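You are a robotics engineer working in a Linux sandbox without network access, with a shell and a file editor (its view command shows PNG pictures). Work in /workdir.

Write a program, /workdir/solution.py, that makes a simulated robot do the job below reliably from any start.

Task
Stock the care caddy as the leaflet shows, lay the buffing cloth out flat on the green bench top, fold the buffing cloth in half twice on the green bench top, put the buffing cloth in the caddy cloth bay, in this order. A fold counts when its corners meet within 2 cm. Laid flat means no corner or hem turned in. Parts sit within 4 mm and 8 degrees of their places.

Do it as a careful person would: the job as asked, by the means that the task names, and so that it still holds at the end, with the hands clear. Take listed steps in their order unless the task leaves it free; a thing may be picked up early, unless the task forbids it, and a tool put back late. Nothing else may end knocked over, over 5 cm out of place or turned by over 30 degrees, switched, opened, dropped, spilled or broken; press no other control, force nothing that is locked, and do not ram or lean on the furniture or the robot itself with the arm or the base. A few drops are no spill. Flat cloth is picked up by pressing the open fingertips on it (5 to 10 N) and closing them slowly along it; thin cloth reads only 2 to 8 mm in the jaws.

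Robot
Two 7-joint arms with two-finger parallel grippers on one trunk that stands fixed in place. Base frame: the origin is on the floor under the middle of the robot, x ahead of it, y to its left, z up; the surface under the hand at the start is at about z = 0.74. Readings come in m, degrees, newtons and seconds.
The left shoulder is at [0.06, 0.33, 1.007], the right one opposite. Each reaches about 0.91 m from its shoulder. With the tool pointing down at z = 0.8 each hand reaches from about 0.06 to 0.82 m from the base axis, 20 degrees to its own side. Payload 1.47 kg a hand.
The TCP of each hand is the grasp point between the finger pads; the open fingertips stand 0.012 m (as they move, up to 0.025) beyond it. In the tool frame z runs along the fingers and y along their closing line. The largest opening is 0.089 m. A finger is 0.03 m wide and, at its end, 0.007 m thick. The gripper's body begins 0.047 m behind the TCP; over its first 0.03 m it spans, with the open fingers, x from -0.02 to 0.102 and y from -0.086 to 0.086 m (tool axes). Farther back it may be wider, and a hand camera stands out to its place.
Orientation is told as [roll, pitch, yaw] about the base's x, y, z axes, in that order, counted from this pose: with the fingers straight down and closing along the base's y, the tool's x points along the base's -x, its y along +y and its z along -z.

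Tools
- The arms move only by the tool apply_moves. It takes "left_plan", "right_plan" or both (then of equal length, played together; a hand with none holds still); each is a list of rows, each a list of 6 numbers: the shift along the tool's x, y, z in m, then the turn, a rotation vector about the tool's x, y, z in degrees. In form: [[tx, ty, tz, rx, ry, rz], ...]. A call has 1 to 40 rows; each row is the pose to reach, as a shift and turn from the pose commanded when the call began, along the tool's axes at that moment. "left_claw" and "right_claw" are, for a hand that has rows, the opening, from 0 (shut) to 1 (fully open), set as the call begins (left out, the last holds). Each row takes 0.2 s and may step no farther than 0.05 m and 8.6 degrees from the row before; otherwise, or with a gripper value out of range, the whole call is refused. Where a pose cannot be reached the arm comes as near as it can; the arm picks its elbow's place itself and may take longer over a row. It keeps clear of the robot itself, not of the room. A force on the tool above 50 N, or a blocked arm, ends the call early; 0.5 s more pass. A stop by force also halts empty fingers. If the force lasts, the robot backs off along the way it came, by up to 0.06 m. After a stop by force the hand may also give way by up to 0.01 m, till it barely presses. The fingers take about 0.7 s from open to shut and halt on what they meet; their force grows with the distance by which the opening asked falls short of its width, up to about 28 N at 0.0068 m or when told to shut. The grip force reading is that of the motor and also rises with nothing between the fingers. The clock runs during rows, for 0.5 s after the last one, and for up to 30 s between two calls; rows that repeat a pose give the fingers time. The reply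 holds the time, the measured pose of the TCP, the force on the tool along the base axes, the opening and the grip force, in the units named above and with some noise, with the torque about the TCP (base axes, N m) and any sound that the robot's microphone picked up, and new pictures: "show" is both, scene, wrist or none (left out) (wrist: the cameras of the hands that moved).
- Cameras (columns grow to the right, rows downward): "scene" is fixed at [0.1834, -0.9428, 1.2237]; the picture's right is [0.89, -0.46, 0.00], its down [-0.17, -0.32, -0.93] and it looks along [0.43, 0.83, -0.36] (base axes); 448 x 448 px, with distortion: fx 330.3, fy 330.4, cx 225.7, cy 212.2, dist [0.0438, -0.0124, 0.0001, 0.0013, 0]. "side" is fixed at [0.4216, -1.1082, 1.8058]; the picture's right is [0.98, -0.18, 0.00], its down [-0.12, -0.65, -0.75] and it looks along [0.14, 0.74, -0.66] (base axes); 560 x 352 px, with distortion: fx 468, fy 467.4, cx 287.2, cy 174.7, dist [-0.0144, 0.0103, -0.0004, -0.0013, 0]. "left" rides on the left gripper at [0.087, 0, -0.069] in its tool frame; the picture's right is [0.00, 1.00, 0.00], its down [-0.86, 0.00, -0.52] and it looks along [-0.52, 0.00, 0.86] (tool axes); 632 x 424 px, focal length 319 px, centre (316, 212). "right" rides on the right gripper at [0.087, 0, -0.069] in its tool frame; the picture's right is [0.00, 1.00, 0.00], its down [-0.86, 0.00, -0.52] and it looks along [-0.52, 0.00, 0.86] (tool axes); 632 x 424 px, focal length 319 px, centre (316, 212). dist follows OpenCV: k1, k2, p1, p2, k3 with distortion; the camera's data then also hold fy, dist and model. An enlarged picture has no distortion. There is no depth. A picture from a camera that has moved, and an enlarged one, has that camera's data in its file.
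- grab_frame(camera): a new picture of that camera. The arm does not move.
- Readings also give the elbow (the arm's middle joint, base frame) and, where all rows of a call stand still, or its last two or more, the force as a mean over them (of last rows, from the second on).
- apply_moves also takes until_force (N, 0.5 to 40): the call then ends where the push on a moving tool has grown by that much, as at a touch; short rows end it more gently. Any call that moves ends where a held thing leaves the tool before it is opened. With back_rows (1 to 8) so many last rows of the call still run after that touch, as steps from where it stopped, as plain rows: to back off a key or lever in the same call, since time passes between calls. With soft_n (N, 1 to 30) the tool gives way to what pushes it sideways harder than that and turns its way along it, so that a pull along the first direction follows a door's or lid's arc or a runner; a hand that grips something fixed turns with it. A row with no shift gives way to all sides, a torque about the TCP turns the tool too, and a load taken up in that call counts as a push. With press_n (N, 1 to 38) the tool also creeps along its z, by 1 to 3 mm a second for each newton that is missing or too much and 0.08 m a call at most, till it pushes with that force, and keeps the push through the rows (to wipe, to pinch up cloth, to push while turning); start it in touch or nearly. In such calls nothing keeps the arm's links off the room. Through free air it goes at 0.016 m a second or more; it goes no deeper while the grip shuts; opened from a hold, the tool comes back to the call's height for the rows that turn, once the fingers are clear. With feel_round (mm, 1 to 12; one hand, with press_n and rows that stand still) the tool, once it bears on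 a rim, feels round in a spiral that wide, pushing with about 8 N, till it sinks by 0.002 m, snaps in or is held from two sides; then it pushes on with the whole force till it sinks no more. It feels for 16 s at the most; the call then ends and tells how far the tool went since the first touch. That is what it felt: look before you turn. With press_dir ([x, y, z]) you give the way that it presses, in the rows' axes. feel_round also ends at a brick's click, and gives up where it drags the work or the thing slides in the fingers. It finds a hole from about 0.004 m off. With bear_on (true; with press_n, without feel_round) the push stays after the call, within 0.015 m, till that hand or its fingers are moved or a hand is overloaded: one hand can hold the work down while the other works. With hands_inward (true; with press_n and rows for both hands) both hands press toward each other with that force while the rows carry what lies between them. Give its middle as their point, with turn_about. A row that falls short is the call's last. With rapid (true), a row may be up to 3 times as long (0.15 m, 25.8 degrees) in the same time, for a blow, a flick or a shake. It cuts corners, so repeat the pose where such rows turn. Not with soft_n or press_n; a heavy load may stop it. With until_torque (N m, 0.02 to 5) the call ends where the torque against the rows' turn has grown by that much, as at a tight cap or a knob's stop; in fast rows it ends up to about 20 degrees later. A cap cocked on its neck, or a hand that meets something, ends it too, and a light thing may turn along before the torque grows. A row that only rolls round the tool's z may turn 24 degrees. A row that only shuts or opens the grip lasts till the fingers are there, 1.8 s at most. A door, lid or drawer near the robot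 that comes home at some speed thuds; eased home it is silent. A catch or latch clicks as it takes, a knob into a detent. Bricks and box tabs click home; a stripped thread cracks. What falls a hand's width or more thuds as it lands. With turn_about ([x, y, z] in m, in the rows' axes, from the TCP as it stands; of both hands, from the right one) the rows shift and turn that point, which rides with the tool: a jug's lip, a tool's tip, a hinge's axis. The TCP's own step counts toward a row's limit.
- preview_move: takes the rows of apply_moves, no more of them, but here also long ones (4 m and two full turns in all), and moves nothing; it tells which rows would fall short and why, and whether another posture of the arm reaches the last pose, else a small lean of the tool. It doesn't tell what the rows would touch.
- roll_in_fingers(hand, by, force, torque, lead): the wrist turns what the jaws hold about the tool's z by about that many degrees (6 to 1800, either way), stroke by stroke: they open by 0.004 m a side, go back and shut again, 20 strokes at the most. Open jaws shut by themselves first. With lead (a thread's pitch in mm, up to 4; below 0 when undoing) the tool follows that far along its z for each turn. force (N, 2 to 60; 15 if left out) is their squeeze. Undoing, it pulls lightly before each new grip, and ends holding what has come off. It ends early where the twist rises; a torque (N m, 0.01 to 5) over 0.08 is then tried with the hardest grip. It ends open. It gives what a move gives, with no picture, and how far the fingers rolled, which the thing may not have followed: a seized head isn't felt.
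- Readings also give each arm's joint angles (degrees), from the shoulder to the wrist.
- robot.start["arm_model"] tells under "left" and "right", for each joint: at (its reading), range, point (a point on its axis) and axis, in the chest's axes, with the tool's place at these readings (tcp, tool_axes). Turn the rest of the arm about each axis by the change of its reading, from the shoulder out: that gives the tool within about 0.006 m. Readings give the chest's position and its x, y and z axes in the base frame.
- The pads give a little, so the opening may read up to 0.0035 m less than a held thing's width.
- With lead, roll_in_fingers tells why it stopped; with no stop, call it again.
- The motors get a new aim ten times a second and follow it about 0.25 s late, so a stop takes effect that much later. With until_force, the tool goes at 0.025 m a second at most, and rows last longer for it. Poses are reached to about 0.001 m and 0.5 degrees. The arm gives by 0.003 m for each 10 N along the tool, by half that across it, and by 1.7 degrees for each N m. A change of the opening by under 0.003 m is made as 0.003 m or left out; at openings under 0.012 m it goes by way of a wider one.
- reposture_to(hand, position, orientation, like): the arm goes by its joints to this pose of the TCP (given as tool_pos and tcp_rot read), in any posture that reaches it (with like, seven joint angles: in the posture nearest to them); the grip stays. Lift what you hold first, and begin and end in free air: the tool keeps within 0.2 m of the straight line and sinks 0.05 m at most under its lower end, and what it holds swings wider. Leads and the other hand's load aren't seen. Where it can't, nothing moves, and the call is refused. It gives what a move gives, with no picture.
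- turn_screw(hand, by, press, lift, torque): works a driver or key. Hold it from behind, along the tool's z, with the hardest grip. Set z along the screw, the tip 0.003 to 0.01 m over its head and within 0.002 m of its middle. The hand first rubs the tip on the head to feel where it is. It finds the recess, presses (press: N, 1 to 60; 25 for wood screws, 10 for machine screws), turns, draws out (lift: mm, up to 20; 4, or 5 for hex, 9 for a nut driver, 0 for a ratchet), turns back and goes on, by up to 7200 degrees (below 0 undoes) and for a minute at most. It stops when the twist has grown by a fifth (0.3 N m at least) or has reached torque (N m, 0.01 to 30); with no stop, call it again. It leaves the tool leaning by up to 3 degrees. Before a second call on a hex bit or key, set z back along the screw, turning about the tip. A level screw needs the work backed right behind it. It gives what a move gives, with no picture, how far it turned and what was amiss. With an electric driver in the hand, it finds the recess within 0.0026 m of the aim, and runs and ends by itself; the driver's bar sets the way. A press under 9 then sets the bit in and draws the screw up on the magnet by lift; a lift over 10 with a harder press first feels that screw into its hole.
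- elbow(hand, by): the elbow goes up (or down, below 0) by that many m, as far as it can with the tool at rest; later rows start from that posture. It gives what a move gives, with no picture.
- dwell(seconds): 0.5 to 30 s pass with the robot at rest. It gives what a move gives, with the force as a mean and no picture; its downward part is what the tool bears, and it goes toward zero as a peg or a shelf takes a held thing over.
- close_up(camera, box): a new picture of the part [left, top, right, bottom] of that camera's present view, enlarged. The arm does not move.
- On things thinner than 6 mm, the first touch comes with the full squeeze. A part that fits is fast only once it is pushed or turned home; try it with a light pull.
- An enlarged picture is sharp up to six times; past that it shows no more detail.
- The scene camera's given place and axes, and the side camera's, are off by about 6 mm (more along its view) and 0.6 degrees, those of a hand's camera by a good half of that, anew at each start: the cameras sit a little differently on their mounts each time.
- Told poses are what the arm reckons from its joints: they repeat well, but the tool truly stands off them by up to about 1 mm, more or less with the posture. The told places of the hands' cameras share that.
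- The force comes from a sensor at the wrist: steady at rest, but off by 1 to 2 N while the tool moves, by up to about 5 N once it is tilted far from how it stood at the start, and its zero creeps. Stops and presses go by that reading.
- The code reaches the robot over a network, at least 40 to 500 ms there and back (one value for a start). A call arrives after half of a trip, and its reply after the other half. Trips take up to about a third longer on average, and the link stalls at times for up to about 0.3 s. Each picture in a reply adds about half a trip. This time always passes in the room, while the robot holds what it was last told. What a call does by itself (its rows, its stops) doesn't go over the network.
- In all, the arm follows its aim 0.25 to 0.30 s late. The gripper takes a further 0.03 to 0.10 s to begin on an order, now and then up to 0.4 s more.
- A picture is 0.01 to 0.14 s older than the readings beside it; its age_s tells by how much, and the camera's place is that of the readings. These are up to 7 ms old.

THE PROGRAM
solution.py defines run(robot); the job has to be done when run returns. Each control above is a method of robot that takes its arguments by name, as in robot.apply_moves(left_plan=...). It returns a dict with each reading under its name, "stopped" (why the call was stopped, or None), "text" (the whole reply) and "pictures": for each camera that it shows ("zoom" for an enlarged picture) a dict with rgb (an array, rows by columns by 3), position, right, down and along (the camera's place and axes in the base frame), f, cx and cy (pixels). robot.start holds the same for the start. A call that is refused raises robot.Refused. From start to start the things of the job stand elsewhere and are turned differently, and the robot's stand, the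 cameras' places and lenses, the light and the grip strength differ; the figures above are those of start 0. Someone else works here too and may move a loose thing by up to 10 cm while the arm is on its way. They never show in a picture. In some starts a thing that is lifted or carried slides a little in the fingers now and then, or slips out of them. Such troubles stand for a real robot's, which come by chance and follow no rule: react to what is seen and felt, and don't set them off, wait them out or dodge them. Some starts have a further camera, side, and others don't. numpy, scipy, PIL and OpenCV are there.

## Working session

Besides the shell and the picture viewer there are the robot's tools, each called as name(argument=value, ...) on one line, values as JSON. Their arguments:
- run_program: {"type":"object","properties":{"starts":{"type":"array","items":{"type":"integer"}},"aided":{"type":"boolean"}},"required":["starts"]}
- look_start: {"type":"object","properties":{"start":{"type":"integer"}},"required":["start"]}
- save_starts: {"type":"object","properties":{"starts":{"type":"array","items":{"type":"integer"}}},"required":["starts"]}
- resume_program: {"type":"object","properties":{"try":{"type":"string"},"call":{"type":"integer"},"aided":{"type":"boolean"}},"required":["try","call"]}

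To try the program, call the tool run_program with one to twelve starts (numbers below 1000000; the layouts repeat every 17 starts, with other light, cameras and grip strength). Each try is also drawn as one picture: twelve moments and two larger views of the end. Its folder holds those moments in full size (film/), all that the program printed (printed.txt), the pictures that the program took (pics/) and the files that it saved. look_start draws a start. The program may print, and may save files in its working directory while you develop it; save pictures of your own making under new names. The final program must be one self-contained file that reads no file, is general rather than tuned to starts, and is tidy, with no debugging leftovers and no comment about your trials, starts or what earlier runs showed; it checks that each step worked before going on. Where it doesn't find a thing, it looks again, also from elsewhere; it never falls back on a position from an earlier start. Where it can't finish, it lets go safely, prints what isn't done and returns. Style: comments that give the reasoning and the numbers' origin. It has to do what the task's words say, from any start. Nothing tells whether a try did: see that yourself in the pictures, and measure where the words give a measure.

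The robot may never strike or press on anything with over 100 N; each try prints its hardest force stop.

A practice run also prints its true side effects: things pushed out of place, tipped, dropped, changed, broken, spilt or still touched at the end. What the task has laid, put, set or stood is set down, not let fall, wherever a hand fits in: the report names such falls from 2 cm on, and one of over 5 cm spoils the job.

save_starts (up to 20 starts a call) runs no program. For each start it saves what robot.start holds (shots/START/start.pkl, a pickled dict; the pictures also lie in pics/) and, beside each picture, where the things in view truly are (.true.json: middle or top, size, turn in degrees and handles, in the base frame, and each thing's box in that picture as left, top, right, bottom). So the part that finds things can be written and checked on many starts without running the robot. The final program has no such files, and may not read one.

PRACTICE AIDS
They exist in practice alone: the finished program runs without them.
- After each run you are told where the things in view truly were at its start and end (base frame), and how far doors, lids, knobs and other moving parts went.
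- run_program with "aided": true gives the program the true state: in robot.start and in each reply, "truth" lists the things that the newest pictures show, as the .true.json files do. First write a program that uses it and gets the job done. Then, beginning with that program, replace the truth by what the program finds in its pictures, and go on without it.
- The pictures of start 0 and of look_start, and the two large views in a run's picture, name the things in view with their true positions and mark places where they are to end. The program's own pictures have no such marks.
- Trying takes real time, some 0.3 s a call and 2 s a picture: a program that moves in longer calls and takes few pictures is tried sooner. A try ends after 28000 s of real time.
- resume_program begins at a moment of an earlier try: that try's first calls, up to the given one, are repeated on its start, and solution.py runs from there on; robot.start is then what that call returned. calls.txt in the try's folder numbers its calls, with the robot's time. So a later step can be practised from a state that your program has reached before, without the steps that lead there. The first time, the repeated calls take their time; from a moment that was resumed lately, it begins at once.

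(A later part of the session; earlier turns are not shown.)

```bash
cd /workdir; cat dev/g_cloth.py
```

```text
# ---------------------------------------------------------------------------
# Handling the cloth
# ---------------------------------------------------------------------------
def fingertips(point, rot):
    """The hand's pose with its nearly shut fingertips at that point. When it leans,
    the tips (0.03 by 0.024 m) come lowest with one corner, so that goes there."""
    low = -np.sign(rot[2, 0]) * rot[:, 0]
    corner = at(min(0.011, 0.065 * abs(low[2])) * low, 0.014 * low[2] - 0.012 * abs(rot[2, 1]))
    return point - tip_length(0.01) * rot[:, 2] - corner, rot


def part_of(paths, first, last):
    return {hand: path[first:last] for hand, path in paths.items()}


class Fingers:
    """Plans and makes the hands' moves with the cloth. A path is a list of poses: above the
    place where the fingers take hold, on that place, and then on to where they let go."""

    BITE = 0.045        # the fingers are set down this far apart: a much shorter span will not buckle
    PRESS = 7.0         # N, of the 5 to 10 that the task gives
    LIGHT = 2.5         # N: too little to drag the lower of two layers along
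    BESIDE = 0.008      # a finger that is to miss the cloth is set down this far from its edge
    PLEAT = 0.0018      # the jaws read more than this on a pleat,
    SINGLE = 0.0037     # and no more than this on a pleat of one layer
    LAYER = 0.0014      # the height of a layer under a fingertip
    # For a scoop of so many layers: the push (N), the most that the hand is tipped (radians), and the range of
    # the jaws' reading. The edge comes up as a pleat or, half as thick, upright; crumpled, it is twice as thick.
    SCOOPS = {1: (5, 0.03, PLEAT, 0.008), 2: (7, 0.12, 0.0026, 0.0125), 4: (6, 0.035, 0.005, 0.02)}
    BENT = np.radians(36)       # an elbow that is bent less leaves the arm no reach in reserve

    def __init__(self, bench):
        self.bench, self.rig = bench, bench.rig
        self.front = bench.caddy.pose[0] - 0.25 if bench.front is None else bench.front
        self.holding = []       # the hands that have the cloth

    def fingertip(self, hand):
        pos, rot = self.rig.pose(hand)
        return pos + tip_length(0.01) * rot[:, 2]

    def held(self, hands=None):
        return all(self.rig.opening(hand) > self.PLEAT for hand in hands or self.holding)

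    # -- planning -----------------------------------------------------------------------
    def clear(self, pose, opening):
        hand, (pos, rot) = hand_points(opening, 0.02), pose
        # `fingertips` has reckoned with the length of the shut fingers.
        pos = pos + (tip_length(0.01) - tip_length(opening)) * rot[:, 2]
        return (self.bench.clearance(hand, [(pos + 0.004 * UP, rot)]) > 0.002
                and all(block.distance(pos + hand @ rot.T).min() > 0.012 for block in self.rig.obstacles))

    def reach(self, hand, point, yaw, opening, partner, least):
        """The pose with the fingertips at the point, leant as little as its reach and the room allow; or None. To press
        on the cloth both fingertips have to be level, so there it leans only about the closing line. With the
        other hand close by at the heading `partner`, the wrist leans away from it, by `least` degrees at least."""
        rig, outward = self.rig, at(point - self.rig.chain[hand].shoulder, 0)
        toward = bearing(outward) + 180 * (np.linalg.norm(outward) < 0.45) if partner is None else partner
        if point[2] < self.bench.caddy.height(point) + 0.003:
            toward = yaw + 180 * (abs(wrap(toward - yaw)) > 90)
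        for lean in range(least, 41, 10):
            pose = fingertips(point, attitude(yaw, lean, toward))
            q = rig.chain[hand].posture(*pose, rig.SWIVELS[hand][0])
            if q is not None and rig.slack({hand: q}, [hand]) > 0.04 and q[3] > self.BENT and self.clear(pose, opening):
                return pose
        return None

    def route(self, hand, points, yaw, turned=0.0, openings=(BITE, 0.02), partner=None, least=0, turning=(1, 3)):
        """The path on which a hand comes down on the first point and goes through the others, turning by so many degrees
        between the two poses that `turning` numbers; or None. The openings are those at the first point and at the last."""
        poses = []
        aside = (0, -0.07 * (hand == "right" and "left" in self.holding), 0)     # from under the left forearm
        for i, point in enumerate([at(points[0], HOVER - 0.04) + aside] + points):
            by = np.interp(i, turning, (0, turned))
            opening = openings[0] if i < 2 else openings[1] if i == len(points) else 0.01
            poses.append(self.reach(hand, point, yaw + by, opening, None if partner is None else partner + by, least))
            if poses[-1] is None or points[0][0] < self.front + 0.005:
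                return None
        return poses

    def routes(self, hand, points, closing, *args, **options):
        """The paths for fingers that close along that heading, with the camera on either side; the more upright first."""
        yaws = sorted((closing + 90, closing - 90), key=lambda yaw: abs(wrap(yaw - 205)))
        routes = filter(None, (self.route(hand, points, yaw, *args, **options) for yaw in yaws))
        return sorted(routes, key=lambda poses: round(poses[1][1][2, 2], 1))

    def plan(self, routes):
        """Of each hand's routes, the first that go together, and the joint angles to begin them with."""
        for order in sorted(itertools.product(*(range(len(r)) for r in routes.values())), key=sum):
            paths = {hand: routes[hand][i] for hand, i in zip(routes, order)}
            joints = self.rig.rehearse(paths)
            if joints is not None:
                return paths, joints
        return None

    def plan_for_one(self, points, *args, **options):
        """A plan for the hand that stays more upright on its way through the points; or None."""
        options = [(round(path[1][1][2, 2] + path[-1][1][2, 2], 2), hand, path) for hand in HANDS[::-1]
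                   for path in self.routes(hand, points, *args, **options)]
        for _, hand, path in sorted(options, key=lambda o: o[0]):
            self.bench.park(OTHER[hand])
            plan = self.plan({hand: [path]})
            if plan is not None:
                return plan
        return None

    # -- taking hold ----------------------------------------------------------------------
    def press_on(self, paths, joints, bite=BITE, press=PRESS):
        """Set the open fingertips on the cloth, at the paths' second poses."""
        bench, rig = self.bench, self.rig
        hands = [hand for hand in HANDS[::-1] if hand in paths]

        def bring(order):
            for hand in order:
                for raised in (0, 0.15, 0):
                    bench.travel(hand, (paths[hand][0][0] + raised * UP, paths[hand][0][1]), grip=bite)
                    if rig.swing_elbow(hand, joints[hand]) and not raised:
                        break

        try:
            bring(hands)
        except Failed:      # the hand that came first is in the other's way
            bench.park("right")
            bring(hands[::-1])
        short = tip_length(0.01) - tip_length(bite)
        for height, options in ((0.02, {"step": 0.03}), (0.003, {"step": 0.005, "until_force": 4})):
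            rig.play({hand: [(paths[hand][1][0] + (height - short) * UP, paths[hand][1][1])] for hand in hands}, **options)
        self.holding = self.holding + hands
        rig.grip(hands, bite, rows=4, press_n=press)

    def pinch(self, paths, joints, press, thickest=1.0):
        """Pinch up the cloth from above. False, with the cloth smoothed down again and the hands
        clear, if a hand has nothing, or only the bare hem, which would slip out; or too much."""
        rig, hands = self.rig, list(paths)
        self.press_on(paths, joints, press=press)
        rig.grip(hands, 0.0, rows=5, press_n=press)
        self.debug("shut", hands)
        empty = [hand for hand in hands if not self.held([hand])]
        if empty and press == self.LIGHT:
            for opening in (self.BITE, 0.0):
                rig.grip(empty, opening, rows=5, press_n=self.PRESS)
            self.debug("shut", hands)
        if self.held(hands) and max(map(rig.opening, hands)) <= thickest:
            return True
        rig.grip(hands, self.BITE, rows=4, press_n=3)
        self.lift_off(hands)
        return False

    def slide(self, stays, openings, press, rotation=None):
        """Go from the first of these openings through the others, pressing on the cloth. Of each hand, the
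        finger on the side `stays` remains where it is. `rotation` gives the hand's axes at each opening."""
        rig = self.rig
        for before, opening in zip(openings, openings[1:]):
            paths = {}
            for hand, stay in stays.items():
                pos, rot = rig.pose(hand)
                side, after = np.sign(rot[:, 1] @ stay) / 2, rot if rotation is None else rotation(hand, opening)
                finger = pos + rot @ (0, side * before, tip_length(before))
                paths[hand] = [(finger - after @ (0, side * opening, tip_length(opening)), after)]
            rig.play(paths, step=0.011, grip=opening, hold=1, anyway=True, press_n=press)

    def scoop_point(self, edge, inward, taken):
        return at(edge + (taken - self.BESIDE) / 2 * inward, BENCH)

    def scoop(self, plan, inwards, taken, layers):
        """Pinch up all the layers at an edge; from above, a pinch gets the top one alone. One finger holds them down, and
        the other, set on the bench beside the edge, pushes them up into a pleat. False, with the hands clear, if that fails."""
        rig, bite, (paths, joints), hands = self.rig, taken + self.BESIDE, plan, list(inwards)
        press, steepest, thinnest, thickest = self.SCOOPS[layers]

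        def tipped(hand, opening):
            """So that the outer finger stays on the bench, lower than the inner one by the layers' height."""
            angle = min(layers * self.LAYER / (opening + 0.007), steepest)
            return turn(np.cross(inwards[hand], UP), angle) @ paths[hand][1][1]

        down = {hand: [path[0], (path[1][0] + tip_length(bite) * (path[1][1] - tipped(hand, bite))[:, 2], tipped(hand, bite))]
                for hand, path in paths.items()}
        self.press_on(down, joints, bite, press)
        self.slide(inwards, np.linspace(bite, 0, int(bite / 0.01) + 2), press, tipped)
        rig.grip(hands, 0, rows=4, press_n=press)
        self.debug("scoop", hands)
        # The hem may butt on the outer finger and prop the jaws open. Met aslant, it folds.
        for hand, twist in itertools.product(hands, (20, -20)):
            if rig.opening(hand) > thickest:
                rig.grip(hand, 0.02, rows=3, press_n=2)
                rot = turn(UP, np.radians(twist)) @ tipped(hand, 0.02)
                rig.go(hand, self.fingertip(hand) - tip_length(0.01) * rot[:, 2], rot, anyway=True)
                rig.grip(hand, 0, rows=5, press_n=press)
                self.debug("scoop", [hand])
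        if all(thinnest < rig.opening(hand) <= thickest for hand in hands):
            return True
        # The bite is undone as it was made, which spreads the pleat out again.
        self.slide(inwards, np.linspace(0.012, bite + 0.01, 4), 3, tipped)
        self.lift_off()
        return False

    def feel(self, plan):
        """The heights of the shut fingertips pressed on each place of the path. Each layer under them adds to it."""
        rig, ((hand, path),), heights = self.rig, plan[0].items(), []
        self.press_on(*plan, bite=0.0, press=5)
        for pos, rot in path[1:]:
            if heights:
                rig.insist({hand: [(rig.pose(hand)[0] + 0.03 * UP, rot), (pos + 0.03 * UP, rot), (pos + 0.012 * UP, rot)]}, step=0.03)
                rig.go(hand, pos, rot, step=0.005, until_force=4, anyway=True)
            rig.grip(hand, 0.0, rows=5, press_n=5)
            heights.append(rig.pose(hand)[0][2] - pos[2])
        self.lift_off()
        return heights

    # -- carrying and letting go ----------------------------------------------------------
    def carry(self, paths, step=0.02):
        """Move the hands that hold the cloth. Where it slips from one, they go on all the same:
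        every path ends with the cloth on the bench, well back from the edge."""
        for _ in range(3):
            if not self.rig.prepare(paths):
                raise Failed("the arms have no clear way with the cloth")
            stopped = self.rig.play(paths, step=step)["stopped"]
            self.debug("carried", list(paths))
            if not stopped:
                return
            if self.held():
                break
            paths = part_of(paths, -2, None)
        raise Failed("an arm was stopped with the cloth")

    def unroll(self, paths, pat=False):
        """Open a little, and go on to the paths' last poses: the finger that trails pushes the pleat over."""
        self.debug("laid", self.holding)
        self.rig.grip(self.holding, 0.02, rows=2)
        self.rig.insist(part_of(paths, -1, None), step=0.01)
        if pat:
            self.rig.grip(self.holding, 0.02, rows=6, press_n=self.PRESS)
        self.lift_off()

    def lift_off(self, hands=None):
        rig, hands = self.rig, hands or self.holding
        self.holding = [hand for hand in self.holding if hand not in hands]
        paths = {}
        for hand in hands:
            # A wrist at full stretch cannot rise; leaning the fingers outward brings it nearer.
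            pos, rot = rig.pose(hand)
            lean = np.clip(np.radians(55) - rig.joints()[hand][3], 0, 0.2)
            paths[hand] = [(pos + 0.05 * UP, turn(unit(np.cross(pos - rig.chain[hand].shoulder, UP)), lean) @ rot)]
        rig.insist(paths, step=0.02)

    def set_down(self):
        """Lower what the hands still hold onto the bench, and let it go."""
        rig = self.rig
        for hand in self.holding:
            pos, rot = rig.pose(hand)
            path = {hand: [fingertips(at((max(pos[0], self.front + 0.1), pos[1]), self.bench.caddy.height(pos) + 0.02), rot)]}
            if path[hand][0][0][2] < pos[2] and rig.prepare(path):
                rig.play(path, step=0.02, until_force=8)
        if self.holding:
            rig.grip(self.holding, self.BITE, rows=2)
            self.lift_off()


class Cloth(Fingers):
    """Lays the cloth flat, folds it and puts it away, with a look at it between any two moves.

    A pinch leaves a pleat in the jaws. So a hem is always carried over the rest of the cloth, which then trails
    behind the hands, and they go on when they have opened: the pleat unrolls forward, and no hem stays turned in."""

    HANGING = SIDE - Fingers.BITE               # from a pinch at a hem, so much hangs; the rest is in the jaws
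    DRAWN = SIDE * np.sqrt(2) - Fingers.BITE    # and so much from a pinch at a corner

    def __init__(self, bench):
        super().__init__(bench)
< truncated lines 271-498 >
...ck, travel in ((0, 0.25), (0, 0.22), (0.02, 0.2), (0.03, 0.16))]
        if way[0] < 0:
            return [(end + 0.06, start + 0.08) for start, end in courses]
        # Drawn up over the bench's edge, 0.02 m in front of the green top, the trailing hem is combed straight.
        return [(self.front - 0.05, self.near + 0.25)] + courses if self.front > 0.27 else courses

    def lay_points(self, pinches, start, end):
        """Where the fingertips go that pinch at these points. Side by side they lift
        the cloth till it hangs free, and trail it on that course into its place."""
        left, right = pinches
        way, lap = np.sign(end - start), 0.06 * (start < self.front)
        stages = [(max(start, self.near), self.HANGING + 0.028)]
        stages += [(start, self.HANGING + 0.028), (start, self.HANGING - 0.05)] if lap else [(start + 0.005 * way, self.HANGING + 0.01)]
        stages += [(end, max(self.HANGING - abs(end - start), 0) + 0.035), (end, 0.016), (end + 0.075 * way, 0.009)]
        stages = [np.array([x, self.right + 0.015, BENCH + z]) for x, z in stages]
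        span = np.linalg.norm(right - left) * heading(90)
        shift = stages[0] + span / 2 - (left + right) / 2
        return {hand: [point, at(point + 0.25 * shift, BENCH + 0.12)] + [stage + side * span for stage in stages]
                for hand, point, side in zip(HANDS, pinches, (1, 0))}

    def lay_plan(self, outline, tips, askew, course):
        """A plan for laying the cloth by these tips, or None. Pleats that run along the line between the hands let
        it hang as a plain sheet; the more they are `askew` to it, the more they turn its sides in."""
        line = bearing(tips[1].point - tips[0].point)
        # An own corner tells how its hem runs.
        twists = [(tip.merit > 0.3) * np.clip(wrap(bearing(tip.inward) - line - 45, 90), -30, 30) for tip in tips]
        closings = [line + np.copysign(90 - askew, wrap(bearing(tip.inward) - line, 180)) + twist for tip, twist in zip(tips, twists)]
        pinches = [outline.bite(tip.point, closing, self.BITE) for tip, closing in zip(tips, closings)]
        if any(point is None for point in pinches):
            return None
        points = self.lay_points([at(point, BENCH) for point in pinches], *course)
        close = np.linalg.norm(pinches[1] - pinches[0]) < 0.215 and askew == 0      # upright, the wrists need that much
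        routes = {}
        for hand, closing, twist, partner in zip(HANDS[::-1], closings[::-1], twists[::-1], (line + 180, line)):
            lean = {"partner": partner + twist, "least": 10} if close else {}
            routes[hand] = self.routes(hand, points[hand], closing, wrap(-90 - line) - twist, **lean)
            if not routes[hand]:
                return None
        return self.plan(routes)

    def lay_out(self, outline):
        """Take a hem in both hands, draw it taut, and lay the cloth down. False if no hem shows or none is in reach."""
        for a, b in self.pairs(outline)[:5]:
            way = heading(180 * (cross2(b.point - a.point, outline.centre - a.point) < 0))
            for askew, course in itertools.product((0, 45), self.courses(way)):
                plan = self.lay_plan(outline, (a, b), askew, course)
                if plan is not None:
                    self.debug("chose", [], a.point, b.point, (a.merit, b.merit), (askew / 1e3, way[0] / 1e3, abs(course[1] - course[0])))
                    self.spent += [a.point, b.point]
                    # Where it lies double, a light pinch may get the top layer alone, and the rest falls open.
                    if self.pinch(*plan, self.LIGHT if outline.area < 0.6 * SIDE ** 2 else self.PRESS):
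                        self.stretch_and_lay(plan[0])
                    return True
        return False

    def stretch_and_lay(self, paths):
        """Lift the cloth; the left hand draws it taut, as far as the wall lets it; then both lay it down."""
        rig, (pos, rot) = self.rig, paths["left"][3]
        self.moved(self.middle)
        self.lays.append(unit(at(paths["right"][-1][0] - paths["right"][3][0], 0)))

        def widened(by):
            return {"left": [(p + (0, by, 0), r) for p, r in paths["left"][3:]], "right": paths["right"][3:]}

        def possible(paths):
            return all(self.clear(pose, 0.02) for pose in paths["left"][-3:]) and rig.rehearse(paths, choices=3)

        self.carry(part_of(paths, 2, 4), step=0.03)
        most = min(1.3 * SIDE - (pos[1] - paths["right"][3][0][1]), 0.2)
        most = next((by for by in np.arange(most, 0, -0.02) if possible(widened(by))), 0.0)
        if most and self.held() and rig.prepare({"left": widened(most)["left"][:1]}):
            rig.go("left", pos + (0, most, 0), rot, step=0.005, until_force=2.0)
        self.debug("stretched", HANDS)
        # Eased by 4 mm, the hem lands straight but not under strain.
        paths = widened(max(rig.pose("left")[0][1] - pos[1] - 0.004, 0))
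        rig.prepare(paths)
        self.carry(part_of(paths, 0, -2), step=0.03)
        self.carry(part_of(paths, -2, -1))
        self.unroll(paths)

    def wipe(self, outline):
        """Wipe out what hems show turned in, two at once if both hands get there. One finger holds the cloth
        down; the other goes outward as the hand opens, meets the hem and pushes it over. That draws ridges
        out too. False if nothing shows but where it was wiped in vain, or if it was twice in a row."""
        vain = [places for places, area in self.wiped if outline.area < area + 0.015 * SIDE ** 2]
        flaps = [(point, way) for point, way in outline.flaps()
                 if len(vain) < 2 and all(np.linalg.norm(point - place) > 0.05 for place in sum(vain, []))]
        options = [dict(zip(HANDS, pair)) for pair in itertools.permutations(flaps[:4], 2) if pair[0][0][1] > pair[1][0][1] + 0.17]
        options += [{hand: flap} for flap in flaps for hand in HANDS[::-1]]
        openings = (0.013, 0.033, 0.052, 0.068, 0.08, FULL_OPENING)
        for aside, strokes in itertools.product((0, 35, -35), options):
            routes = {hand: self.routes(hand, [at(point + by * heading(way + aside), BENCH) for by in (0, 0.038)], way + aside,
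                                        openings=(openings[0], openings[-1])) for hand, (point, way) in strokes.items()}
            if "right" not in strokes and routes["left"]:
                self.bench.park("right")
            plan = self.plan(routes)
            if plan is not None:
                self.debug("wipe", [], *[(*point[:2], (way + aside) / 1e3) for point, way in strokes.values()])
                self.wiped.append(([point for point, _ in strokes.values()], outline.area))
                stays = {hand: -heading(way + aside) for hand, (_, way) in strokes.items()}
                # Tipped a little, the finger that holds bears more than the one that wipes.
                paths = {hand: [(pos, turn(np.cross(UP, stays[hand]), np.radians(0.7)) @ rot) for pos, rot in path]
                         for hand, path in plan[0].items()}
                self.press_on(paths, plan[1], bite=openings[0], press=5)
                self.slide(stays, openings, press=5)
                self.lift_off()
                return True
        return False

    # -- folding and putting away -------------------------------------------------------
    def fold_points(self, hem, goal, taken, layers):
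        """Where the fingertips go that take so much at a point of an edge, and lay that point on the goal."""
        way, height = unit(goal - hem), 0.010 + 0.004 * layers
        start, end = at(hem + taken * way, BENCH), at(goal - taken * way, BENCH)
        # An arc of this height keeps the half that is turned over just slack, so that the other half lies still.
        arc = [start + part * (end - start) + 0.357 * np.linalg.norm(end - start) * UP for part in (0.35, 0.65)]
        return [self.scoop_point(hem, way, taken), *arc, end + height * UP, end + (taken + 0.008) * way + (height - 0.002) * UP]

    def fold(self, plan, ways, taken, outline):
        if self.scoop(plan, ways, taken, 2 ** self.folds):
            way = unit(sum(ways.values()))
            self.moved(outline.centre + SIDE / 4 * way)
            self.folds, self.spines = self.folds + 1, self.spines[:self.folds] + [-way]
            self.rig.prepare(part_of(plan[0], 2, None))
            self.carry(part_of(plan[0], 2, -1))
            self.unroll(plan[0], pat=True)

    def fold_first(self, outline):
        """Both hands take a hem by its corners and lay it on the opposite one; the near hem, if they can."""
        corners, taken = outline.quadrangle()[0], 0.028
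        for i in np.argsort(outline.middles()[:, 0]):
            ends = corners[np.array([(i, i - 1, i + 1), (i - 1, i, i - 2)]) % 4]
            routes, ways = {}, {}
            for hand, (corner, other, goal) in zip(HANDS, sorted(ends, key=lambda end: -end[0] @ heading(75))):
                # The fingers stand 2 mm within the side, and end 1.5 mm farther in: a taut hem would not lie down.
                points = self.fold_points(corner + 0.017 * unit(other - corner), goal + 0.0185 * unit(other - corner), taken, 1)
                ways[hand] = unit(goal - corner)
                routes[hand] = self.routes(hand, points, bearing(ways[hand]), openings=(taken + self.BESIDE, 0.02))
            plan = self.plan(routes)
            if plan is not None:
                self.debug("fold", [], (bearing(ways["left"]) / 1e3,))
                self.fold(plan, ways, taken, outline)
                return True
        return False

    def fold_again(self, outline):
        """One hand takes an end of the strip and lays it on the other end: the right on the left, so that the
        fold faces the caddy. It takes hold nearer to the loose corners than to the first fold, which is stiffer."""
        middles, taken = outline.middles() - self.variant("along", 0.008) * self.spines[0], self.variant("taken2", 0.032)
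        ends = sorted(max(middles[0::2], middles[1::2], key=lambda e: np.linalg.norm(e[0] - e[1])), key=lambda p: p[1])
        for hem, goal in (ends, ends[::-1]):
            way = unit(goal - hem)
            # The bend round two layers takes up some of the length.
            points = self.fold_points(hem, goal + self.variant("over", 0.008) * way, taken, 2)
            plan = self.plan_for_one(points, bearing(way), openings=(taken + self.BESIDE, 0.02))
            if plan is not None:
                self.debug("again", [], hem, (len(plan[0].get("left", ())) / 1e3,))
                self.fold(plan, dict.fromkeys(plan[0], way), taken, outline)
                return True
        return False

    def put_away(self, outline):
        """Lift the folded cloth by a deep bite at a fold, the last one if it can be, which wraps all the layers. Hanging,
        they fan out. So their hems are drawn over the caddy's rim, which combs them together, and trailed into the bay.
        It comes in from the front, where the opening hand stays clear of the bottles."""
        self.bench.check_caddy()
        caddy, corners, middles = self.bench.caddy, outline.quadrangle()[0], outline.middles()
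        bay, way = caddy.point(Caddy.BAY, Caddy.BAY_FLOOR), heading(np.degrees(caddy.pose[2]))
        taken = self.variant("taken3", 0.055)
        rim, end, hanging = at(bay - Caddy.BAY_HALF * way, Caddy.TOP), bay + (SIDE / 4 - taken) * way, SIDE / 2 - taken
        comb = rim + (hanging - self.variant("lap", 0.015)) * UP
        # At the end of its reach, the hand cannot open with both fingertips down.
        for spine, (spread, raised) in itertools.product(self.spines[::-1], ((taken, 0), (0.025, 0.006))):
            i = np.argmax(middles @ spine)
            edge, out = at(middles[i], BENCH), unit(np.cross(corners[i] - corners[i - 1], UP))
            points = [self.scoop_point(edge, -out, taken), edge - (taken + 0.02) * out + 0.06 * UP,
                      edge - (taken + 0.06) * out + (hanging + 0.045) * UP, comb - 0.05 * way, comb + 0.04 * way,
                      rim + (hanging + 0.003) * (0.8 * way + 0.6 * UP), end - 0.015 * way + 0.045 * UP, end + spread / 2 * way + raised * UP]
            # It turns when the cloth hangs free.
            plan = self.plan_for_one(points, bearing(out), wrap(bearing(way) - bearing(out)), (taken + self.BESIDE, spread), turning=(3, 4))
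            if plan is not None:
                (hand, path), = plan[0].items()
                self.debug("away", [], edge, (len(plan[0].get("left", ())) / 1e3, bearing(out) / 1e3))
                if self.scoop(plan, {hand: -out}, taken, 4):
                    self.moved(bay)
                    self.carry({hand: path[2:-1] + [(path[-1][0] - spread / 2 * way + 0.012 * UP, path[-1][1])]})
                    self.debug("laid", self.holding)
                    self.rig.grip(hand, 0, rows=4, press_n=3)
                    self.slide({hand: -way}, np.linspace(0.005, spread, 4), 3)
                    self.lift_off()
                return True
        return False

    def in_bay(self, outline):
        caddy = self.bench.caddy
        local = (np.c_[outline.points, np.zeros(len(outline.points))] - caddy.point(Caddy.BAY, 0)) @ turn(UP, caddy.pose[2])
        return np.abs(local).max() < Caddy.BAY_HALF + 0.002

    # -- the whole of it ----------------------------------------------------------------
    def advance(self, outline):
        """Make the move that this look calls for. True if none is left."""
        folds = self.folds or 0
        if self.holding:
            self.take_second(outline)
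            return False
        if self.neat(outline, folds) and (folds < 2 or self.stacked(outline)):
            if folds == 2 and self.in_bay(outline):
                return True
            self.folds, self.misses = folds, self.misses + 1
            moved = self.misses < 5 and (self.fold_first, self.fold_again, self.put_away)[folds](outline)
        else:
            moved = folds < 2 and outline.area > 0.72 * SIDE ** 2 / 2 ** folds and self.wipe(outline)
        if not moved:       # a fold that came out untidy, or lies out of reach, is opened and laid flat again
            if folds and outline.area < 1.15 * SIDE ** 2 / 2 ** folds:
                self.known = self.loose_corners(outline)
            self.folds = None
            if not self.lay_out(outline):
                self.draw_out(outline)
        return False

    def stow(self):
        for _ in range(self.variant("rounds", 60)):
            try:
                outline = self.look()
                self.debug("sides", [], outline)
                if self.advance(outline):
                    return
            except (Failed, self.rig.robot.Refused) as trouble:
                print(f"With the cloth: {trouble}.")
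                self.set_down()
                self.bench.stand_back()
        self.set_down()
        raise Failed("the cloth is not folded and in its bay")
```

```bash
cd /workdir; sed -n 268,502p dev/g_cloth.py
```

```text
    def __init__(self, bench):
        super().__init__(bench)
        # The cloth's place is on the green top between the caddy and the wall, with room for a finger
        # all round. `near` is the x of its near hem, where the elbows still bend well, and `right` the y of its right one.
        self.near = max(self.front + 0.04, 0.29)
        self.right = 0.05 + max(bench.caddy.point((s * Caddy.HALF[0], Caddy.HALF[1]), 0)[1] for s in (1, -1))
        self.middle = np.array([self.near + SIDE / 2, self.right + SIDE / 2, BENCH])
        self.spot = self.middle + (0.06, 0.03, 0)      # where to look for it first
        self.spent = []         # since it was last moved: points by which it could not be taken,
        self.wiped = []         # and where it was wiped, with its area before that
        self.misses = 0         # how often a scoop has been tried at it
        self.known = []         # where its own corners are known to lie
        self.cornered = False   # whether the left hand holds it by what looked like a corner
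        self.trails = 0         # how often the left hand has trailed it without letting go
        self.lays = []          # the ways along which it has been laid since it was last in a heap
        self.folds = None       # how often it has been folded since it lay flat; None if it is in disorder
        self.spines = []        # the ways that its folds face

    def moved(self, spot):
        self.spot, self.spent, self.wiped, self.known, self.misses = spot, [], [], [], 0

    # -- seeing -------------------------------------------------------------------
    def viewpoint(self, spot):
        """A pose of the right hand whose camera has the spot half a metre below it and
        4 degrees above its axis, which is the middle of what the fingers leave free."""
        options = itertools.product((0, 0.08, 0.16, 0.24), (20, 30, 40, 10), (0.52, 0.45), (180, 205))
        for aside, lean, height, yaw in sorted(options, key=lambda o: np.hypot(o[0], 0.008 * (o[1] - 24)) - o[2]):
            rot = attitude(yaw, lean, yaw + 180)
            eye = at(spot, BENCH + height) + height * np.tan(np.radians(lean - 27)) * heading(yaw) - (0, aside, 0)
            pose = eye - rot @ CAMERA_AT, rot
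            joints = next(self.rig.postures({"right": pose}, choices=1, room=0.06), None)
            if joints is not None and joints["right"][3] > self.BENT:
                return pose
        raise Failed("the right hand cannot get its camera over the cloth")

    def outline(self, view, z):
        rig, (pos, rot) = self.rig, self.rig.pose("left")
        arm = [pos + box_points(box, 0.05) @ rot.T for box in hand_boxes(rig.opening("left"))]
        arm += [centre + radius * np.vstack([np.eye(3), -np.eye(3)]) * 1.3
                for centre, radius in zip(*rig.chain["left"].spheres(rig.joints()["left"])) if radius]
        mask = view.without(arm, base=self.bench.mask(view))
        pixels = Outline.paint(view, mask, view.without([self.bench.caddy.corners()], base=np.ones_like(mask)) == 0)
        return None if pixels is None else Outline(view, pixels, mask, z)

    def look(self):
        """The cloth's outline, from above and enlarged."""
        bench, rig = self.bench, self.rig
        if not self.holding:
            bench.park("left")
        for spot in (self.spot, self.middle, self.middle + (0.1, 0.15, 0), self.middle + (0, -0.25, 0)):
            for last in (False, False, True):
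                z = bench.caddy.height(spot) + (0.002, 0.004, 0.008)[self.folds or 0]      # the height of its edges
                bench.travel("right", self.viewpoint(spot), grip=FULL_OPENING, hold=1)
                view = hand_view(rig, "right")
                outline = self.outline(view, z)
                if outline is None:
                    break
                if outline.whole or last or self.holding or np.linalg.norm((outline.middle - spot)[:2]) < 0.02:
                    self.spot = outline.middle
                    rows, columns = np.nonzero(outline.pixels)
                    box = np.clip([columns.min() - 14, rows.min() - 14, columns.max() + 14, rows.max() + 14],
                                  0, view.rgb.shape[1::-1] * 2)
                    view = hand_view(rig, "right", rig.call("close_up", camera="right", box=box.tolist()))
                    return self.outline(view, z) or outline
                spot = outline.middle
        raise Failed("the cloth is not to be seen")

    def neat(self, outline, folds):
        """Whether this is the outline of the cloth lying flat (0), or in half once or twice. A hem
        turned in makes a side short. Corners 0.02 m apart make a side of the fold 0.01 m long."""
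        corners, stray = outline.quadrangle()
        sides = np.linalg.norm(corners - np.roll(corners, 1, 0), axis=1)
        sizes = SIDE * np.array([(1, 1, 1, 1), (1, 0.5, 1, 0.5), (0.5, 0.5, 0.5, 0.5)][folds])
        off = min(np.abs(sides - np.roll(sizes, shift)).max() for shift in (0, 1))
        skew = abs(np.linalg.norm(corners[0] - corners[2]) - np.linalg.norm(corners[1] - corners[3]))
        return outline.whole and stray < (0.011, 0.016, 0.016)[folds] and off < (0.01, 0.014, 0.014)[folds] and skew < 0.02

    def loose_corners(self, outline):
        """The corners of the folded cloth's outline at which its own corners lie: those away from the folds."""
        corners = outline.quadrangle()[0]
        return corners[np.argsort(corners @ sum(self.spines[:self.folds]))[:3 - self.folds]]

    def stacked(self, outline):
        """Whether all four layers reach into the loose corner, which no picture from above can
        tell. The fingertips are pressed on its last 0.014 m either way, and then farther in."""
        corners, (corner,) = outline.quadrangle()[0], self.loose_corners(outline)
        sides = sorted(corners - corner, key=np.linalg.norm)[1:3]
        for along, across in sorted(itertools.permutations(map(unit, sides)), key=lambda ways: abs(ways[0][0])):
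            point = at(corner + 0.007 * along - 0.001 * across, self.bench.caddy.height(outline.centre))
            plan = self.plan_for_one([point, point + 0.03 * along + 0.04 * across], bearing(along), openings=(0.0, 0.0))
            if plan is not None:
                edge, within = self.feel(plan)
                self.debug("felt", [], (edge * 10, within * 10))
                return edge > within - 0.7 * self.LAYER
        return True

    def tips(self, outline):
        """The outline's tips. Where a fold ends it may look like a corner, so what is known counts for more."""
        tips = outline.tips()
        for tip in tips if len(self.known) else ():
            tip.merit = 1.0 if np.linalg.norm((self.known - tip.point)[:, :2], axis=1).min() < 0.025 else 0.1 * tip.merit
        return tips

    # -- finding two corners of a hem -----------------------------------------------------
    def trail_points(self):
        """Where the cloth's tail comes down, and where the fingertips end that trail it across its place."""
        tail = np.array([max(self.near + 0.08, 0.42), self.right - 0.035, BENCH])
        return tail, tail + (self.DRAWN - 0.015) * heading(83)

    def draw_out(self, outline):
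        """One hand lifts the cloth by what looks most like a corner, and trails it across the bench.
        The left one keeps its hold then; the right one only brings it within the other's reach."""
        def rating(tip):
            tries = sum(np.linalg.norm(tip.point - point) < 0.02 for point in self.spent)
            return tip.merit + 3 * np.linalg.norm(tip.point - outline.centre) - 1.5 * tries

        places = [(tip.point, bearing(tip.inward), tip.merit) for tip in sorted(self.tips(outline), key=rating, reverse=True)]
        tail, head = self.trail_points()
        for hand, (start, end) in zip(HANDS, ((tail, head), (self.middle + (0, 0.1, 0), tail + (0.05, 0.05, 0)))):
            self.bench.park(OTHER[hand])
            for (place, inward, merit), askew in itertools.product(places[:5] + [(outline.centre, 0, 0)], (0, 45, -45, 90)):
                point = outline.bite(place, inward + askew, self.BITE)
                if point is None:
                    continue
                point[2] = self.bench.caddy.height(point)
                points = [point, at(point, BENCH + 0.2), at(start, BENCH + self.DRAWN + 0.02), at(end, BENCH + 0.016)]
                routes = [self.route(hand, points, inward + askew + side, wrap(170 - inward - askew - side)) for side in (90, -90)]
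                plan = self.plan({hand: sorted(filter(None, routes), key=lambda path: round(path[1][1][2, 2], 1))})
                if plan is None:
                    continue
                self.debug("trail", [], place, (askew / 1e3, merit))
                self.spent.append(place)
                if self.pinch(*plan, self.LIGHT):
                    self.moved((start + end) / 2)
                    self.trails, self.lays, self.cornered = 1, [], merit > 0.5
                    self.carry(part_of(plan[0], 2, None), step=0.04)
                    self.debug("trailed", [hand])
                    if hand == "right":
                        self.set_down()
                return
        raise Failed("no hand can get at the cloth")

    def take_second(self, outline):
        """The left hand holds the cloth, drawn out behind it. If that is by a corner, the next two corners lie
        somewhere at its sides: the right hand takes one that shows. If not, its tail is a corner."""
        held = self.fingertip("left")
        reaches = np.linalg.norm(outline.points - held[:2], axis=1)
        tail, length = at(outline.points[np.argmax(reaches)], BENCH), reaches.max()
        self.debug("drawn", ["left"], (length,), *[(tip.merit, np.linalg.norm(tip.point - held)) for tip in outline.tips() if tip.merit > 0.1])
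        single = self.held() and self.rig.opening("left") < self.SINGLE + 0.001
        cornered = single and (length > 0.285 or self.cornered and length > 0.23)
        for tip in sorted(outline.tips(), key=lambda tip: -tip.merit) if single and length > 0.23 else ():
            if tip.merit > 0.3 and 0.19 < np.linalg.norm((tip.point - held)[:2]) < 0.275:
                plan = self.join_plan(outline, tip, tail)
                if plan is not None:
                    self.debug("join", [], tip.point, (tip.merit,))
                    (paths, joints), self.trails = plan, self.trails + 0.5
                    self.carry({"left": paths["left"][1:2]})
                    self.rig.swing_elbow("left", joints["left"])
                    if self.pinch({"right": paths["right"]}, joints, self.LIGHT, self.SINGLE):
                        return self.stretch_and_lay(paths)
                    break
        self.bench.park("right")
        if not (cornered and self.trails < 3 and self.trail_again()):
            self.set_down()

    def trail_again(self):
        """With the wrist turned another way, the cloth falls on another side. False if the arm can't."""
        (tail, head), (pos, rot) = self.trail_points(), self.rig.pose("left")
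        points = [at(self.fingertip("left"), BENCH + 0.016), at((tail + head) / 2, BENCH + 0.25), at(tail, BENCH + self.DRAWN + 0.02), at(head, BENCH + 0.016)]
        yaw, self.trails = bearing(-rot[:, 0]), int(self.trails) + 1
        for goal in np.roll((260, 80, 215, 125), 2 - self.trails):
            path = self.route("left", points, yaw, goal - yaw % 360, openings=(0.01, 0.02))
            if path is not None and self.rig.prepare({"left": path[2:]}):
                self.moved((tail + head) / 2)
                self.carry({"left": path[2:]}, step=0.04)
                self.debug("trailed", ["left"])
                return True
        return False

    def join_plan(self, outline, tip, tail):
        """A plan for the right hand to take that tip too, and for both to lay the cloth; or None. The
        left one turns so that the end of its pleat on that tip's side of the cloth faces the right one."""
        held, rot = at(self.fingertip("left"), BENCH + 0.012), self.rig.pose("left")[1]
        line, yaw = bearing(tip.point - held), bearing(-rot[:, 0])
        side = np.sign(cross2(tail - held, tip.point - held) * cross2(tail - held, heading(yaw))) or 1
        twist = np.clip(wrap(bearing(tip.inward) - line - 45, 90), -30, 30)
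        for askew, least in itertools.product((0, 45), (0, 10)):
            closing = line + np.copysign(90 - askew, wrap(bearing(tip.inward) - line, 180)) + twist
            pinch, lean = outline.bite(tip.point, closing, self.BITE), {"partner": line + 180 + twist, "least": least} if least else {}
            if pinch is None or not self.plan({"left": [[self.rig.pose("left")] * 2], "right": self.routes("right", [at(pinch, BENCH)], closing, **lean)}):
                continue
            for course in self.courses(heading(0))[:3]:
                points = self.lay_points((held, at(pinch, BENCH)), *course)
                right = self.routes("right", points["right"], closing, wrap(-90 - line) - twist, **lean)
                left = (self.route("left", points["left"], yaw, 180 + way - yaw % 360, (0.01, 0.02)) for way in (90 * side, -90 * side))
                plan = right and self.plan({"left": [path[1:2] + path[1:] for path in left if path], "right": right})
                if plan:
                    return plan
        return None

    # -- laying it out flat -----------------------------------------------------------
    def pairs(self, outline):
        """Pairs of tips that may be the ends of a hem, one for the left hand and one for the right; the likeliest first."""
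        rated, mostly_open = [], outline.area > 0.6 * SIDE ** 2
        # A hem that was pinched stays curled, and may tuck itself under as it trails. Laid the other way, it comes
        # out again. So the hem that was held is taken once more before the other one has its turn.
        again = self.lays and (len(self.lays) < 2 or self.lays[-1] @ self.lays[-2] > 0)
        for a, b in itertools.permutations(self.tips(outline), 2):
            way, length = unit(b.point - a.point), np.linalg.norm(b.point - a.point)
            if way[1] > 0.15 or length < 0.16:
                continue
            angles = np.degrees(np.arccos(np.clip([a.inward @ way, -b.inward @ way], -1, 1)))
            angles *= np.sign(cross2(way, np.array([a.inward, b.inward]))) * np.sign(cross2(way, outline.centre - a.point))
            across = cross2(way, outline.points - a.point[:2])
            beyond = min(across.max(), -across.min())       # a hem has all of the cloth on one side
            hem = np.exp(-(max(abs(length - 0.28) - 0.02, 0) / 0.03) ** 2 - (((angles - 45) / 40) ** 2).sum() - (beyond / 0.05) ** 2)
            merits = (0.1 + a.merit) * (0.1 + b.merit)
            if outline.area > 0.88 * SIDE ** 2 and self.lays:
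                last_held = unit(at(a.point + b.point, 0) / 2 - at(outline.centre, 0)) @ self.lays[-1]
                merits = 1 + 0.9 * last_held * (1 if again else -1)
            tries = sum(np.linalg.norm(tip.point - point) < 0.03 for tip in (a, b) for point in self.spent)
            if hem > 0.01 if mostly_open else hem > 0.15 and max(a.merit, b.merit) > 0.5 and tries < 2:
                rated.append((merits * hem * 0.6 ** tries * (1 - 0.3 * way[1]), a, b))
        return [pair for _, *pair in sorted(rated, key=lambda r: -r[0])]

    def courses(self, way):
        """Courses on which to lay the cloth along that way, the best first: the x at which it begins to
        come down, and the x at which the fingertips land. As far apart as what hangs, they land it taut."""
        courses = [(self.near + back, self.near + back + travel) for back, travel in ((0, 0.25), (0, 0.22), (0.02, 0.2), (0.03, 0.16))]
        if way[0] < 0:
            return [(end + 0.06, start + 0.08) for start, end in courses]
        # Drawn up over the bench's edge, 0.02 m in front of the green top, the trailing hem is combed straight.
        return [(self.front - 0.05, self.near + 0.25)] + courses if self.front > 0.27 else courses
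```

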